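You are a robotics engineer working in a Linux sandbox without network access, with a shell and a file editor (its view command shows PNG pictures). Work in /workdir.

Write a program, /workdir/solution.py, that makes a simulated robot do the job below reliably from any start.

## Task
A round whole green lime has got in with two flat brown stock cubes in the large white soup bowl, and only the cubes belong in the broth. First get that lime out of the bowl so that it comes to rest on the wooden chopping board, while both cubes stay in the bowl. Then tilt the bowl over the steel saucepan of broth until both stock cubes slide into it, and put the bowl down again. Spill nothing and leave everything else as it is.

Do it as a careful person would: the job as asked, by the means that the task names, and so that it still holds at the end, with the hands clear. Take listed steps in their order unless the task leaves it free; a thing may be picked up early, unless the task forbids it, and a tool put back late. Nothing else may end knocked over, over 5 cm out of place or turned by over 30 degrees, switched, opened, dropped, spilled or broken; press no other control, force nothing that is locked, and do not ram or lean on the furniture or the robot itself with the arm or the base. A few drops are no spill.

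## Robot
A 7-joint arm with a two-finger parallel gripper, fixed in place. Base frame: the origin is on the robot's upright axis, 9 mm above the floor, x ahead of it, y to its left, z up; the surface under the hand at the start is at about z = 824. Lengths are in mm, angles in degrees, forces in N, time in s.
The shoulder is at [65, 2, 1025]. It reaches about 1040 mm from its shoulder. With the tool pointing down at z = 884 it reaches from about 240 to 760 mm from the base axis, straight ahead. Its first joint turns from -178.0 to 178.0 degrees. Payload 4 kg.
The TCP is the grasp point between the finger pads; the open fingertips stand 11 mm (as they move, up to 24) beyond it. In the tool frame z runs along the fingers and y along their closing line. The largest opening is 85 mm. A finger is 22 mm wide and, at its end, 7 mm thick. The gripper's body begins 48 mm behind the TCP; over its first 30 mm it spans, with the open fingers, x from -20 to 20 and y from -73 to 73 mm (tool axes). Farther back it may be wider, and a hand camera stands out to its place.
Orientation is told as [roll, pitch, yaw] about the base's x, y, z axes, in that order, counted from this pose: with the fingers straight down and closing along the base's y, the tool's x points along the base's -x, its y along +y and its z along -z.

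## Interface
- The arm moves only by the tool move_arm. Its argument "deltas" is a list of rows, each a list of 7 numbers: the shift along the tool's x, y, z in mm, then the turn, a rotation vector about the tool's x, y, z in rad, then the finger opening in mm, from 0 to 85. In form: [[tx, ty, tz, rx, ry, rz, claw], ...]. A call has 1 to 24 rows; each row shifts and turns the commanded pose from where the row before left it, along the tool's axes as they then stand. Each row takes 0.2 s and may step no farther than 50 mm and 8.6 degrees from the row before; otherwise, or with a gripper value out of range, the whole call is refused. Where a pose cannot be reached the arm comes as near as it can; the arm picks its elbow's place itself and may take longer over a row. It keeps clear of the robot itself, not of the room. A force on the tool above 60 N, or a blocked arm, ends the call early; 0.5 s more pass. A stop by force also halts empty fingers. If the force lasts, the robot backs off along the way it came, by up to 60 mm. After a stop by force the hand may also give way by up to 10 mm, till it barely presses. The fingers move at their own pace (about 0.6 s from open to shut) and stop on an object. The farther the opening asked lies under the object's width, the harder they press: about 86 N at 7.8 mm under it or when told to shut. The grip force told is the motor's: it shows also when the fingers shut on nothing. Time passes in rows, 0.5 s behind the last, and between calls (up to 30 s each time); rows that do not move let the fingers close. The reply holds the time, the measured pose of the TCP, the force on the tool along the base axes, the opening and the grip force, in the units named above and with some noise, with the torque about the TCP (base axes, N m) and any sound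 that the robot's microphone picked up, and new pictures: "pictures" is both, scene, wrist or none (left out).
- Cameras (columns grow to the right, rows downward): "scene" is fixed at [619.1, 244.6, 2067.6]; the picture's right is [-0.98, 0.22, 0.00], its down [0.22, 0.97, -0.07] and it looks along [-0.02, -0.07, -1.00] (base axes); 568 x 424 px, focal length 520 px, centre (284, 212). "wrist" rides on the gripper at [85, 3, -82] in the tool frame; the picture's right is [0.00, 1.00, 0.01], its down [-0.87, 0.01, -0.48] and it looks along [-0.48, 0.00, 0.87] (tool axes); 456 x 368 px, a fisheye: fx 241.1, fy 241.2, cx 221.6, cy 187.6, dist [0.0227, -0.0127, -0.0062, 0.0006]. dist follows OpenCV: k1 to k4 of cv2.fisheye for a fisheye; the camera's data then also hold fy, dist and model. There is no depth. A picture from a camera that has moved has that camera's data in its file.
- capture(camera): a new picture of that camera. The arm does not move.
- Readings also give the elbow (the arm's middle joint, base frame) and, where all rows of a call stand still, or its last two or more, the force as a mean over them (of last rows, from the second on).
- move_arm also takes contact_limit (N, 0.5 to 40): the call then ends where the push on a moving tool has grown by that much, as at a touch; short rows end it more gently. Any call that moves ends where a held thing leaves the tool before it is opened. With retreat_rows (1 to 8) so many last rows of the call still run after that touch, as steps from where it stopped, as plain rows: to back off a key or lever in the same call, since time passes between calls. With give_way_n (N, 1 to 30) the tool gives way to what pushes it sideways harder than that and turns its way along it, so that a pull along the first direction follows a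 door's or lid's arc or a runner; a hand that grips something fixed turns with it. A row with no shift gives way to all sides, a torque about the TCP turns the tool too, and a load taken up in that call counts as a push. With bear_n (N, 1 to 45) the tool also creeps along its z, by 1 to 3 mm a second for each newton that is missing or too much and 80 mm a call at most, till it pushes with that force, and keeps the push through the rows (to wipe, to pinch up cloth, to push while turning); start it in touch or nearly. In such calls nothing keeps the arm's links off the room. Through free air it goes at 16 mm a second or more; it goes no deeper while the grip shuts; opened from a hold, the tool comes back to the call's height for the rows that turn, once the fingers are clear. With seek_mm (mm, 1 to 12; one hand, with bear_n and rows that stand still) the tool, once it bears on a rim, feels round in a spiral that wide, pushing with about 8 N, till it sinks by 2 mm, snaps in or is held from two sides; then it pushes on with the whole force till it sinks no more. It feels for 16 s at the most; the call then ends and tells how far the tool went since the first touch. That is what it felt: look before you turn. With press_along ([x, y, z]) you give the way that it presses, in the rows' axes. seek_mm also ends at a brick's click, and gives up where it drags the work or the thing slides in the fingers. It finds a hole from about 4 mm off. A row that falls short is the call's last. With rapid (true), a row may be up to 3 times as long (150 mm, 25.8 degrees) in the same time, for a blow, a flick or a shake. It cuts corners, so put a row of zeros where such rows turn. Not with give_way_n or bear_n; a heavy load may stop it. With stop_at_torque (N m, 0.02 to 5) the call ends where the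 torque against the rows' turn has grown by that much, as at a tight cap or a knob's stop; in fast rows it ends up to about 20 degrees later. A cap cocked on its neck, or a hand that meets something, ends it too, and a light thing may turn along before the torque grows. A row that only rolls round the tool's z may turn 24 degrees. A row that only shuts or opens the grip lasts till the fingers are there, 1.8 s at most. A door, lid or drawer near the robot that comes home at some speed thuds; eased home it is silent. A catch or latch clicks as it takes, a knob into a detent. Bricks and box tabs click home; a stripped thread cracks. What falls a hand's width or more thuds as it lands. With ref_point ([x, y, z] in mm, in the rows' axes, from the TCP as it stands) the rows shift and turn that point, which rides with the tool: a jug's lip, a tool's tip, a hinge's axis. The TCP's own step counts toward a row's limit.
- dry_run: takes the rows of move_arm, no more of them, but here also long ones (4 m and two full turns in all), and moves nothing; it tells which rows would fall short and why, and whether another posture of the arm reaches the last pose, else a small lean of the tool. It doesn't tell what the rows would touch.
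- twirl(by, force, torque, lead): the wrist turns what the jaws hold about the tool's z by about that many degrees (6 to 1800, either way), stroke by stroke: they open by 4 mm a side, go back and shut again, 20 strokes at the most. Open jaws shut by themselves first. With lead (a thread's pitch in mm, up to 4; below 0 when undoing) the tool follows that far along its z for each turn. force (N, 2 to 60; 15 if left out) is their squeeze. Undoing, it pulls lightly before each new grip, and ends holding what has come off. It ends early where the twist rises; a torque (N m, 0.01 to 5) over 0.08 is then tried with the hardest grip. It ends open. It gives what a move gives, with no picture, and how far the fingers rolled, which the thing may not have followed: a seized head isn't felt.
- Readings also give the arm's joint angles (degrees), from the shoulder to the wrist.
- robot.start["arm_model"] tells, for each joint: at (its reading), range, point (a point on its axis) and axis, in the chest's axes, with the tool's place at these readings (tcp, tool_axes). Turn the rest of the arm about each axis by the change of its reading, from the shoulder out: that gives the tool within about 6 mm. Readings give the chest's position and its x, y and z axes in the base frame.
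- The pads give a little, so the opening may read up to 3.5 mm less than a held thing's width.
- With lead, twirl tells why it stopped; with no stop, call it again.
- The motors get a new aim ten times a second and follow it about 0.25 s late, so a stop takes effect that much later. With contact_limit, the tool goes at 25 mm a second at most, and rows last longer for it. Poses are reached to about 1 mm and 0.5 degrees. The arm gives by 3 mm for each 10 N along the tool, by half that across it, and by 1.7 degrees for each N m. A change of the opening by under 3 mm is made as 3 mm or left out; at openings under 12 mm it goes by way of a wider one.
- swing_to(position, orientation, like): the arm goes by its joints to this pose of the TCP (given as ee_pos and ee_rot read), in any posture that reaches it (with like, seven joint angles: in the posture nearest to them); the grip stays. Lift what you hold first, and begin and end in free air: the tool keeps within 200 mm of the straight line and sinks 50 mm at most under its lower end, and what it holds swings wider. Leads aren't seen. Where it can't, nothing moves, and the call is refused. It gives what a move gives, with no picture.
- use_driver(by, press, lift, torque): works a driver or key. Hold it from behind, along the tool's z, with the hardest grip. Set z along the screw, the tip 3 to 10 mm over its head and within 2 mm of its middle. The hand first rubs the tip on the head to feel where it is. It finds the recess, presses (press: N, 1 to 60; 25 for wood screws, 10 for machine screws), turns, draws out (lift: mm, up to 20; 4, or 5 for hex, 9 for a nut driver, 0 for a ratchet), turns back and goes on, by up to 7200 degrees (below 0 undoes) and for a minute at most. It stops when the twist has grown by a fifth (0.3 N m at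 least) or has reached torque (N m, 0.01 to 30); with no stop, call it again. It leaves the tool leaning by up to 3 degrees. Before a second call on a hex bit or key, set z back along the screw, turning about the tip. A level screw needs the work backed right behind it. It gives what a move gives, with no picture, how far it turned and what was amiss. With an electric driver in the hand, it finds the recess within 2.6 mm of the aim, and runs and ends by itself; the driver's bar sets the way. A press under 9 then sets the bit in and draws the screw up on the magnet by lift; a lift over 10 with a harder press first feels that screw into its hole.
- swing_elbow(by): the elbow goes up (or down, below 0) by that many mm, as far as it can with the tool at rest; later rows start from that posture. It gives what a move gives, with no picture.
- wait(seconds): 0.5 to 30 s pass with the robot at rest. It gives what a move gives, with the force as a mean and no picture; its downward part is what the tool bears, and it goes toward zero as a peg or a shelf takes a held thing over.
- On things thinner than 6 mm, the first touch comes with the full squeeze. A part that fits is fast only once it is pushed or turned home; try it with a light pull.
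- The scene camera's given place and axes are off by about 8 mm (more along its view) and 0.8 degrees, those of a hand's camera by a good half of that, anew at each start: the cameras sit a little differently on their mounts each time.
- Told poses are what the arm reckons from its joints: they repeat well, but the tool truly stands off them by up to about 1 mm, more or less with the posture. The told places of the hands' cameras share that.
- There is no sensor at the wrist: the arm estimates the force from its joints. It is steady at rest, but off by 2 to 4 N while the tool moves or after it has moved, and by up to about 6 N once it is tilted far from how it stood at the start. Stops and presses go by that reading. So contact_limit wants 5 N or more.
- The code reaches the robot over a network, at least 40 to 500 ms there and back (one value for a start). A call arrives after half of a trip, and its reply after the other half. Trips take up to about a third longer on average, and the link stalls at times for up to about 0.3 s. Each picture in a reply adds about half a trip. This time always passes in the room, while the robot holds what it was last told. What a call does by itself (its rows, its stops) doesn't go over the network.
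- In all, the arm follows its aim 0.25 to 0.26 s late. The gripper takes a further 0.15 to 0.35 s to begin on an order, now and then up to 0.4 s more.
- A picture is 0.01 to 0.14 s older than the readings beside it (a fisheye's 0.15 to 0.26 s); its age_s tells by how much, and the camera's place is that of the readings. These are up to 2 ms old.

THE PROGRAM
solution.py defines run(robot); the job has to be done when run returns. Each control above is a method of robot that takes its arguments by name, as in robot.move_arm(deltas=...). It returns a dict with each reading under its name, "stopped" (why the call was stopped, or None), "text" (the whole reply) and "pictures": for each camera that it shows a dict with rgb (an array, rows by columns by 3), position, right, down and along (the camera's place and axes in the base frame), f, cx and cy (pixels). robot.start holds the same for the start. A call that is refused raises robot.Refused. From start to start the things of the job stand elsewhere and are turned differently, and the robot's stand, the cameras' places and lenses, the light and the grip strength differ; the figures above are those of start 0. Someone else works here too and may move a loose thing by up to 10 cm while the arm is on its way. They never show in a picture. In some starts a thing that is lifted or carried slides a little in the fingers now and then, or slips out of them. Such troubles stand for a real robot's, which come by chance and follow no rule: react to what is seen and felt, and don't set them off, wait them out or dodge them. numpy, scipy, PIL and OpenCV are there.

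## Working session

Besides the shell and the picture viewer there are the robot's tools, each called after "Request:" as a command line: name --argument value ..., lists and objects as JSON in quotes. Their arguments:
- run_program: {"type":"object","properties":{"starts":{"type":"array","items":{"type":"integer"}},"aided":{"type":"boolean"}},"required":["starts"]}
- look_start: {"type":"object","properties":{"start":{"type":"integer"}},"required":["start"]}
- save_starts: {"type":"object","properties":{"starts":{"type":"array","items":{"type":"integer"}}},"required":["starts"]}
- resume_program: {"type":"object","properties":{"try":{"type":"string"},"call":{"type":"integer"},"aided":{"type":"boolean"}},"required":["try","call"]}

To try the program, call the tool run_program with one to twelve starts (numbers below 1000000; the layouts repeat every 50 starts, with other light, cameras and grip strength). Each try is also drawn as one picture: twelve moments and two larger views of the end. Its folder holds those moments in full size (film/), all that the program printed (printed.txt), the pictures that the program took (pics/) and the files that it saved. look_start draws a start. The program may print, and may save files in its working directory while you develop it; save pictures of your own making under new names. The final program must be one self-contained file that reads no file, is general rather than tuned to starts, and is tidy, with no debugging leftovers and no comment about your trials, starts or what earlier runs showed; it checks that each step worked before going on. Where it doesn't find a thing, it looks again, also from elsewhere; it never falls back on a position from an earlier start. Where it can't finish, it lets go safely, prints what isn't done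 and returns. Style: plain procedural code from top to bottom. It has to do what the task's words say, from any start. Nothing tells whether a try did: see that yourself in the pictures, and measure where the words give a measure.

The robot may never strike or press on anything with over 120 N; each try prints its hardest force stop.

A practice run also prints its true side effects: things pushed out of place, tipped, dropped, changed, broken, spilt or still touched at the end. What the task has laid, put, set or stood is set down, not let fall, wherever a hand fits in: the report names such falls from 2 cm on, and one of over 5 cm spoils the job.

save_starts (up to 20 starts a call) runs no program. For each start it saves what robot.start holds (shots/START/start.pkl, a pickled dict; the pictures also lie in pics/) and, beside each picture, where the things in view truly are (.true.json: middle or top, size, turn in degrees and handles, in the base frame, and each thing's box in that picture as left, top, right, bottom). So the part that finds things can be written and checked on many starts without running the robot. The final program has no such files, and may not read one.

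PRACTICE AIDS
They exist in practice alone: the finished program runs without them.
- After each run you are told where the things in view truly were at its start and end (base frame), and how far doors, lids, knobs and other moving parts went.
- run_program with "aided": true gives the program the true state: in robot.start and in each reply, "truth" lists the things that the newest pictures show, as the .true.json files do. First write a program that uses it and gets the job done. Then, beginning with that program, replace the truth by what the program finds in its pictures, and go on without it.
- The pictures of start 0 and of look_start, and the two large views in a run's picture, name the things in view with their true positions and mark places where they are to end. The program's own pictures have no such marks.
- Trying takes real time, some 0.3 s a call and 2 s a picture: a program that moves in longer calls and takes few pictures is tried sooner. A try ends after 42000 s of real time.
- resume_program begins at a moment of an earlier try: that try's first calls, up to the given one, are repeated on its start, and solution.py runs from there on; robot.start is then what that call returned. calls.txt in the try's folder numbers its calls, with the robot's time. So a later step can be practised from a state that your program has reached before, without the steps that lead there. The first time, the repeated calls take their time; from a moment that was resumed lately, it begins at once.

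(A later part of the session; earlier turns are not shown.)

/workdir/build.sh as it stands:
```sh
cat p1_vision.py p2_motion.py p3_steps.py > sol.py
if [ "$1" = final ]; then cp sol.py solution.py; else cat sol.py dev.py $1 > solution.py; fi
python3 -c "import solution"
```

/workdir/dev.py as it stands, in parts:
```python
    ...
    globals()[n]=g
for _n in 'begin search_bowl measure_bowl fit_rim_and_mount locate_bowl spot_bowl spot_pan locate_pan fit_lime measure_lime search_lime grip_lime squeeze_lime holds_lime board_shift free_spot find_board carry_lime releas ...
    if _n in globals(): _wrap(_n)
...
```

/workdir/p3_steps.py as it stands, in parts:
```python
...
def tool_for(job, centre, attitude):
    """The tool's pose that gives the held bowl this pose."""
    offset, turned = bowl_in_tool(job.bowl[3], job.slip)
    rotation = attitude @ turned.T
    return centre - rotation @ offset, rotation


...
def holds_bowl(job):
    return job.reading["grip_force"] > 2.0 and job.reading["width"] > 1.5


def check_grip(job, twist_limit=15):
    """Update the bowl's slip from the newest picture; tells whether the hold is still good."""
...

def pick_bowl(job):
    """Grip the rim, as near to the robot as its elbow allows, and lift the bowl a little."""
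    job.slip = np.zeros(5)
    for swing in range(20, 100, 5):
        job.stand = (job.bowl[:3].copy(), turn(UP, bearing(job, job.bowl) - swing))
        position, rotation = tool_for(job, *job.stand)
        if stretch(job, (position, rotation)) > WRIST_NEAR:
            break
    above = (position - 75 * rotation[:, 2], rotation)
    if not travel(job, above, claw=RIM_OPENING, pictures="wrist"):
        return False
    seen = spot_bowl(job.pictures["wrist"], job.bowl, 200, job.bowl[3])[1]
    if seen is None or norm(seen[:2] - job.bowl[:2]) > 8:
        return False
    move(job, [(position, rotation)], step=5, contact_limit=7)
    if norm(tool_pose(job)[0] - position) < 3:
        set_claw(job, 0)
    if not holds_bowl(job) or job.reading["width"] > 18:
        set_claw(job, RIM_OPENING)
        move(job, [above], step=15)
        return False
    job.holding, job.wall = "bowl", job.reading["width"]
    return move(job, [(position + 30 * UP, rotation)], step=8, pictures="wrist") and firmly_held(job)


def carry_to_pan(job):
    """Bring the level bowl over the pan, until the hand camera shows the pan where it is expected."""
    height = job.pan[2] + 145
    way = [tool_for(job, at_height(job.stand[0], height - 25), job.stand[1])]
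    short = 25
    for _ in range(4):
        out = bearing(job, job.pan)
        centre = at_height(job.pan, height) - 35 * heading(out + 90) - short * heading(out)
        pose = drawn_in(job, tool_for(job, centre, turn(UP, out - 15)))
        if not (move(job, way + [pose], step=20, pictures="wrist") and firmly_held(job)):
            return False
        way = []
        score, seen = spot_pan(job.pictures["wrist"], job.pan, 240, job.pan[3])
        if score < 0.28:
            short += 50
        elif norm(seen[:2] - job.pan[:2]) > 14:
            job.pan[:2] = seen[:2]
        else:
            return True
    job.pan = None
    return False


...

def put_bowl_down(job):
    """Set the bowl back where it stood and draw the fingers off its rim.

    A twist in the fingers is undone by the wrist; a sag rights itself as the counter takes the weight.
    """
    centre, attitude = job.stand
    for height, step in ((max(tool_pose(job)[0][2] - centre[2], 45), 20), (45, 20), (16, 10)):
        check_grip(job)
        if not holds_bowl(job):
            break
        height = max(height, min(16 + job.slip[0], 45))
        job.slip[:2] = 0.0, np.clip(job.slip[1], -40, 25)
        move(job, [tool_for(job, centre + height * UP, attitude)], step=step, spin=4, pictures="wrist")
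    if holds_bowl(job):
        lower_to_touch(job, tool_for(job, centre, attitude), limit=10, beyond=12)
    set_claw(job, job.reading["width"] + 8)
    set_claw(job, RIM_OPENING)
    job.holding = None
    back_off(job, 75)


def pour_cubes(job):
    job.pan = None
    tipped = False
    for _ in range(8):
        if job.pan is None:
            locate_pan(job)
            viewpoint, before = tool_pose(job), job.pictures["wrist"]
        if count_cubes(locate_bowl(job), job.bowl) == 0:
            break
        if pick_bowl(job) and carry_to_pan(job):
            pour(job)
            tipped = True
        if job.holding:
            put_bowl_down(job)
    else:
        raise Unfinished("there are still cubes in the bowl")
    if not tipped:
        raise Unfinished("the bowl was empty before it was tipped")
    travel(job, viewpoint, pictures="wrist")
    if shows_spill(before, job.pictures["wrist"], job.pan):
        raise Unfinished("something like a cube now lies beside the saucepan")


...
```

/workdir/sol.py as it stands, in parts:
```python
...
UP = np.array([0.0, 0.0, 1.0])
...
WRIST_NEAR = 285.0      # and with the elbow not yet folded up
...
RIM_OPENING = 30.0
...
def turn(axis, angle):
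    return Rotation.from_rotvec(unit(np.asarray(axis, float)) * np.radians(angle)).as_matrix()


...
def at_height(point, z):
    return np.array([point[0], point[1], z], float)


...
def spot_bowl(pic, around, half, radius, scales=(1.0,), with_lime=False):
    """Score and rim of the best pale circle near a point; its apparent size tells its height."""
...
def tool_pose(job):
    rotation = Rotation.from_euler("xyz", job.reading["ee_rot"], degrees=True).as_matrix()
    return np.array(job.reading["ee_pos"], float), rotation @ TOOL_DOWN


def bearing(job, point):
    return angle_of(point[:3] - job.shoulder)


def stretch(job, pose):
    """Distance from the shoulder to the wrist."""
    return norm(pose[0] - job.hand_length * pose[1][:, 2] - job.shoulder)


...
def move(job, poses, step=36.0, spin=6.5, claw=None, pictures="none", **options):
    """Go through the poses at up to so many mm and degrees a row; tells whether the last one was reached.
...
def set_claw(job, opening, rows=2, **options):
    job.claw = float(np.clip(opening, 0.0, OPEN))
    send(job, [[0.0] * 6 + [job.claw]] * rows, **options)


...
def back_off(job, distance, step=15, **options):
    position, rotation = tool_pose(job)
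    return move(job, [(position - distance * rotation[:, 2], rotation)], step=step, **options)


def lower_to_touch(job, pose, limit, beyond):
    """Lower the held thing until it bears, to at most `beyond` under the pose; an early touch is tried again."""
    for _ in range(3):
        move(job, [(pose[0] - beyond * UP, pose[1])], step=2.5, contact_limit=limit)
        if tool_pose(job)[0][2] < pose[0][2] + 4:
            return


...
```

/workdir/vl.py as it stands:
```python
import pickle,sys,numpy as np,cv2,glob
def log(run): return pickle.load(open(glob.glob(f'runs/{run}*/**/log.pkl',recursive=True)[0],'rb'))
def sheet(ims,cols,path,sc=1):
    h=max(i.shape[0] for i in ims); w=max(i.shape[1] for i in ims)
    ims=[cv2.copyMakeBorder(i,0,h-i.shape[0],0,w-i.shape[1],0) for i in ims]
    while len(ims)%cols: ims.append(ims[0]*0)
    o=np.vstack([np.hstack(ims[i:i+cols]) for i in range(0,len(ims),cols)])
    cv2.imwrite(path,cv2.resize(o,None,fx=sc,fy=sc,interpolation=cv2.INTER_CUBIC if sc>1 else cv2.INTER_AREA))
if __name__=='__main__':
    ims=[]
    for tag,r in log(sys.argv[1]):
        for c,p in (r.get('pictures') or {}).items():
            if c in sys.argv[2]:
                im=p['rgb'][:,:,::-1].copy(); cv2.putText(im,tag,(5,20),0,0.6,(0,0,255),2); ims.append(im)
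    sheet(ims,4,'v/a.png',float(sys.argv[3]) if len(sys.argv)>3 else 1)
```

Request:
resume_program --try "022_start5" --call 45 --aided true

```text
start 5: the program ran to its end; ended at 144 s after 4 calls; force stops 0; side effects: none; picture: runs/025_start5/film.png
truly, at the start (base frame, mm): lime middle [358.0, 124.0, 872.0], turned -86.0 degrees; chopping board top [634.0, 60.0, 854.0], turned -80.0 degrees; soup bowl middle [358.0, 145.0, 865.0], turned -89.0 degrees; saucepan middle [496.0, 409.0, 887.0], turned 155.0 degrees; stock cube middle [374.0, 145.0, 847.0], turned -89.0 degrees; stock cube middle [342.0, 145.0, 847.0], turned -89.0 degrees; spring onion middle [511.0, 109.0, 862.0], turned -80.0 degrees; spring onion middle [551.0, 98.0, 862.0], turned -80.0 degrees; teaspoon middle [556.0, 204.0, 861.0], turned 1.0 degrees; four zone key middle [266.0, 398.0, 838.0], slid to -0.0 (shut 0.0, open 1.0)
truly, at the end (base frame, mm): lime middle [729.0, -40.0, 877.0], turned -99.0 degrees; chopping board top [634.0, 60.0, 854.0], turned -80.0 degrees; soup bowl middle [352.0, 148.0, 865.0], turned -93.0 degrees; saucepan middle [496.0, 409.0, 887.0], turned 155.0 degrees; spring onion middle [511.0, 109.0, 862.0], turned -80.0 degrees; four zone key middle [266.0, 398.0, 838.0], slid to -0.0 (shut 0.0, open 1.0); three zone key middle [266.0, 440.0, 838.0], slid to -0.0 (shut 0.0, open 1.0); spring onion middle [551.0, 98.0, 862.0], turned -80.0 degrees; teaspoon middle [556.0, 204.0, 861.0], turned 1.0 degrees; two zone key middle [265.0, 481.0, 838.0], slid to -0.0 (shut 0.0, open 1.0); ginger piece middle [610.0, 142.0, 866.0], turned -80.0 degrees; spring onion leaf middle [589.0, 6.0, 858.0], turned to 0.0 degrees (shut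 -70.0, open 70.0); spring onion leaf middle [595.0, 14.0, 857.0], turned to -0.0 degrees (shut -70.0, open 70.0); one zone key middle [265.0, 523.0, 838.0], slid to -0.0 (shut 0.0, open 1.0); lemongrass stalk middle [451.0, -143.0, 838.0], turned -12.0 degrees; oak chopping board middle [634.0, 60.0, 844.0], turned -80.0 degrees
truly, parts that move: four zone key slides from 0 (shut) to 1 (open) mm: -0 at the start, -0 to -0 on the way, -0 at the end; top utensil unit drawer slides from 0 (shut) to 439 (open) mm: 0 at the start, 0 to 0 on the way, 0 at the end; three zone key slides from 0 (shut) to 1 (open) mm: -0 at the start, -0 to -0 on the way, -0 at the end; two zone key slides from 0 (shut) to 1 (open) mm: -0 at the start, -0 to -0 on the way, -0 at the end; spring onion leaf turns from -70 (shut) to 70 (open) degrees: 0 at the start, 0 to 0 on the way, 0 at the end; spring onion leaf turns from -70 (shut) to 70 (open) degrees: -0 at the start, -0 to -0 on the way, -0 at the end; one zone key slides from 0 (shut) to 1 (open) mm: -0 at the start, -0 to -0 on the way, -0 at the end
```

```bash
cd /workdir && cat runs/025_start5/trace.txt | sed -E 's/ j\[[^]]*\]//; s/lime[^|]*\| //; s/\| epan.*//' | cut -c1-220; python3 - <<'EOF'
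from vl import *
from sol import *
np.set_printoptions(precision=1,suppress=True)
st=log('022_start5')[45][1]['_state']; print(st['bowl'])
for run in ('023','024','025'):
    for tag,r in log(run)[1:]:
        if r.get('pictures'):
            pic=dict(r['pictures']['wrist'],mount=st['mount'],gain=st['gains']['wrist'])
            t=[t for t in r['truth'] if t['name']=='soup bowl'][0]
            print(run,tag,spot_bowl(pic,st['bowl'],150,st['bowl'][3]),t['centre'],t['tilt'])
EOF
grep -h -B1 -A1 'pick_bowl t' runs/022*/trace.txt | grep spot_bowl; grep -h -A2 'pick_bowl t.* P' runs/022*/trace.txt | grep spot_bowl
```

```text
1  t133 [283.  174.9 923.8] F[ 2  0 -4] w30.7 g0 P 
         TRUE bowl [336 153 877] t19 
2  t135 [294.5 170.4 897.3] F[-2  0  2] w30.0 g0 P 
         TRUE bowl [352 148 865] t0 
3  t140 [288.8 172.8 909.8] F[ 0 -2  0] w30.0 g0  
         TRUE bowl [352 148 865] t0 
4  t144 [283.1 174.6 924.8] F[ 1 -2  0] w30.0 g0 P 
         TRUE bowl [352 148 865] t0 
[357.9 144.8 895.8  69.1]
023 1  (np.float32(0.30345133), array([367.9, 140.8, 895.8,  69.1])) [367.0, 141.0, 866.0] 1
023 2  (np.float32(0.31006914), array([439.9,  62.8, 895.8,  69.1])) [359.0, 144.0, 868.0] 5
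023 3  (np.float32(0.46451455), array([351.9, 142.8, 895.8,  69.1])) [350.0, 146.0, 866.0] 1
023 4  (np.float32(0.59758437), array([349.9, 144.8, 895.8,  69.1])) [351.0, 145.0, 865.0] 0
023 5  (np.float32(0.5853657), array([349.9, 144.8, 895.8,  69.1])) [351.0, 145.0, 865.0] 0
023 6  (np.float32(0.59970605), array([351.9, 144.8, 895.8,  69.1])) [351.0, 145.0, 865.0] 0
024 1  (np.float32(0.58084863), array([347.9, 144.8, 895.8,  69.1])) [348.0, 145.0, 865.0] 0
024 2  (np.float32(0.6637416), array([347.9, 144.8, 895.8,  69.1])) [348.0, 145.0, 865.0] 0
024 3  (np.float32(0.664974), array([347.9, 144.8, 895.8,  69.1])) [348.0, 145.0, 865.0] 0
025 1  (np.float32(0.34953243), array([341.9, 148.8, 895.8,  69.1])) [336.0, 153.0, 877.0] 19
025 2  (np.float32(0.39818993), array([353.9, 146.8, 895.8,  69.1])) [352.0, 148.0, 865.0] 0
025 4  (np.float32(0.5795641), array([351.9, 146.8, 895.8,  69.1])) [352.0, 148.0, 865.0] 0
      spot_bowl -> (0.42 [ 141.7 -343.4  899.1   70.1])
      spot_bowl -> (0.57 [365.7 157.9 889.1  69.7])
      spot_bowl -> (0.55 [377.6 138.9 902.1  71.5])
      spot_bowl -> (0.52 [378.6  88.6 936.9  71.8])
      spot_bowl -> (0.44 [ 178.1 -345.2  893.1   68.9])
      spot_bowl -> (0.54 [357.9 144.8 895.8  69.1])
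      spot_bowl -> (0.46 [357.3 144.4 895.9  68.6])
      spot_bowl -> (0.61 [366.2 157.4 888.8  69.2])
      spot_bowl -> (0.42 [ 141.7 -343.4  899.1   70.1])
      spot_bowl -> (0.57 [365.7 157.9 889.1  69.7])
      spot_bowl -> (0.55 [377.6 138.9 902.1  71.5])
      spot_bowl -> (0.52 [378.6  88.6 936.9  71.8])
      spot_bowl -> (0.44 [ 178.1 -345.2  893.1   68.9])
      spot_bowl -> (0.54 [357.9 144.8 895.8  69.1])
      spot_bowl -> (0.46 [357.3 144.4 895.9  68.6])
      spot_bowl -> (0.61 [366.2 157.4 888.8  69.2])
```

```bash
cd /workdir && python3 - <<'EOF'
s=open('p3_steps.py').read()
def rep(a,b):
    global s
    assert s.count(a)==1,a
    s=s.replace(a,b)
rep('''def pick_bowl(job):
    """Grip the rim, as near to the robot as its elbow allows, and lift the bowl a little."""
    job.slip = np.zeros(5)
    for swing in range(20, 100, 5):
        job.stand = (job.bowl[:3].copy(), turn(UP, bearing(job, job.bowl) - swing))
        position, rotation = tool_for(job, *job.stand)
        if stretch(job, (position, rotation)) > WRIST_NEAR:
            break
    above''','''def standing_pose(job, height=0.0):
    """The tool's pose for the level bowl over its place, with the grip as near to the robot as the elbow allows."""
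    for swing in range(20, 100, 5):
        position, rotation = tool_for(job, job.bowl[:3], turn(UP, bearing(job, job.bowl) - swing))
        if stretch(job, (position, rotation)) > WRIST_NEAR:
            break
    return position + height * UP, rotation


def pick_bowl(job):
    """Grip the bowl's wall, if it still stands where it did, and lift it a little; tells whether that worked."""
    job.slip = np.zeros(5)
    position, rotation = standing_pose(job)
    above''')
rep('''    way = [tool_for(job, at_height(job.stand[0], height - 25), job.stand[1])]''','''    way = [standing_pose(job, height - 25 - job.bowl[2])]''')
a=s.index('def put_bowl_down'); b=s.index('def pour_cubes')
s=s[:a]+'''def put_bowl_down(job):
    """Set the bowl back where it stood and let go of it.

    The wrist makes up for a turn in the fingers, but a sag rights itself as the counter takes the weight.
    """
    for height, step in ((max(tool_pose(job)[0][2] - job.bowl[2], 45), 20), (45, 20), (16, 10)):
        check_grip(job)
        if not holds_bowl(job):
            break
        height = max(height, min(16 + job.slip[0], 45))
        job.slip[:2] = np.clip(job.slip[:2], [-20, -40], [0, 25])
        move(job, [standing_pose(job, height)], step=step, spin=4, pictures="wrist")
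    if holds_bowl(job):
        lower_to_touch(job, standing_pose(job), limit=10, beyond=12)
    release_bowl(job)


def release_bowl(job):
    """Open and draw out slowly, as the wall may cling to a finger; once more if the bowl comes along."""
    set_claw(job, job.reading["width"] + 8)
    set_claw(job, RIM_OPENING)
    job.holding = None
    down = tool_pose(job)
    back_off(job, 30, step=1, pictures="wrist")
    if spot_bowl(job.pictures["wrist"], job.bowl, 150, job.bowl[3])[0] < 0.38:
        move(job, [down], step=5, contact_limit=7)
        back_off(job, 30, step=0.7)
    back_off(job, 45)


'''+s[b:]
open('p3_steps.py','w').write(s)
EOF
sed -i 's/put_bowl_down fit_slip/put_bowl_down release_bowl fit_slip/' dev.py; grep -n 'job.stand' p*.py; sh build.sh
```

```text
(no output)
```

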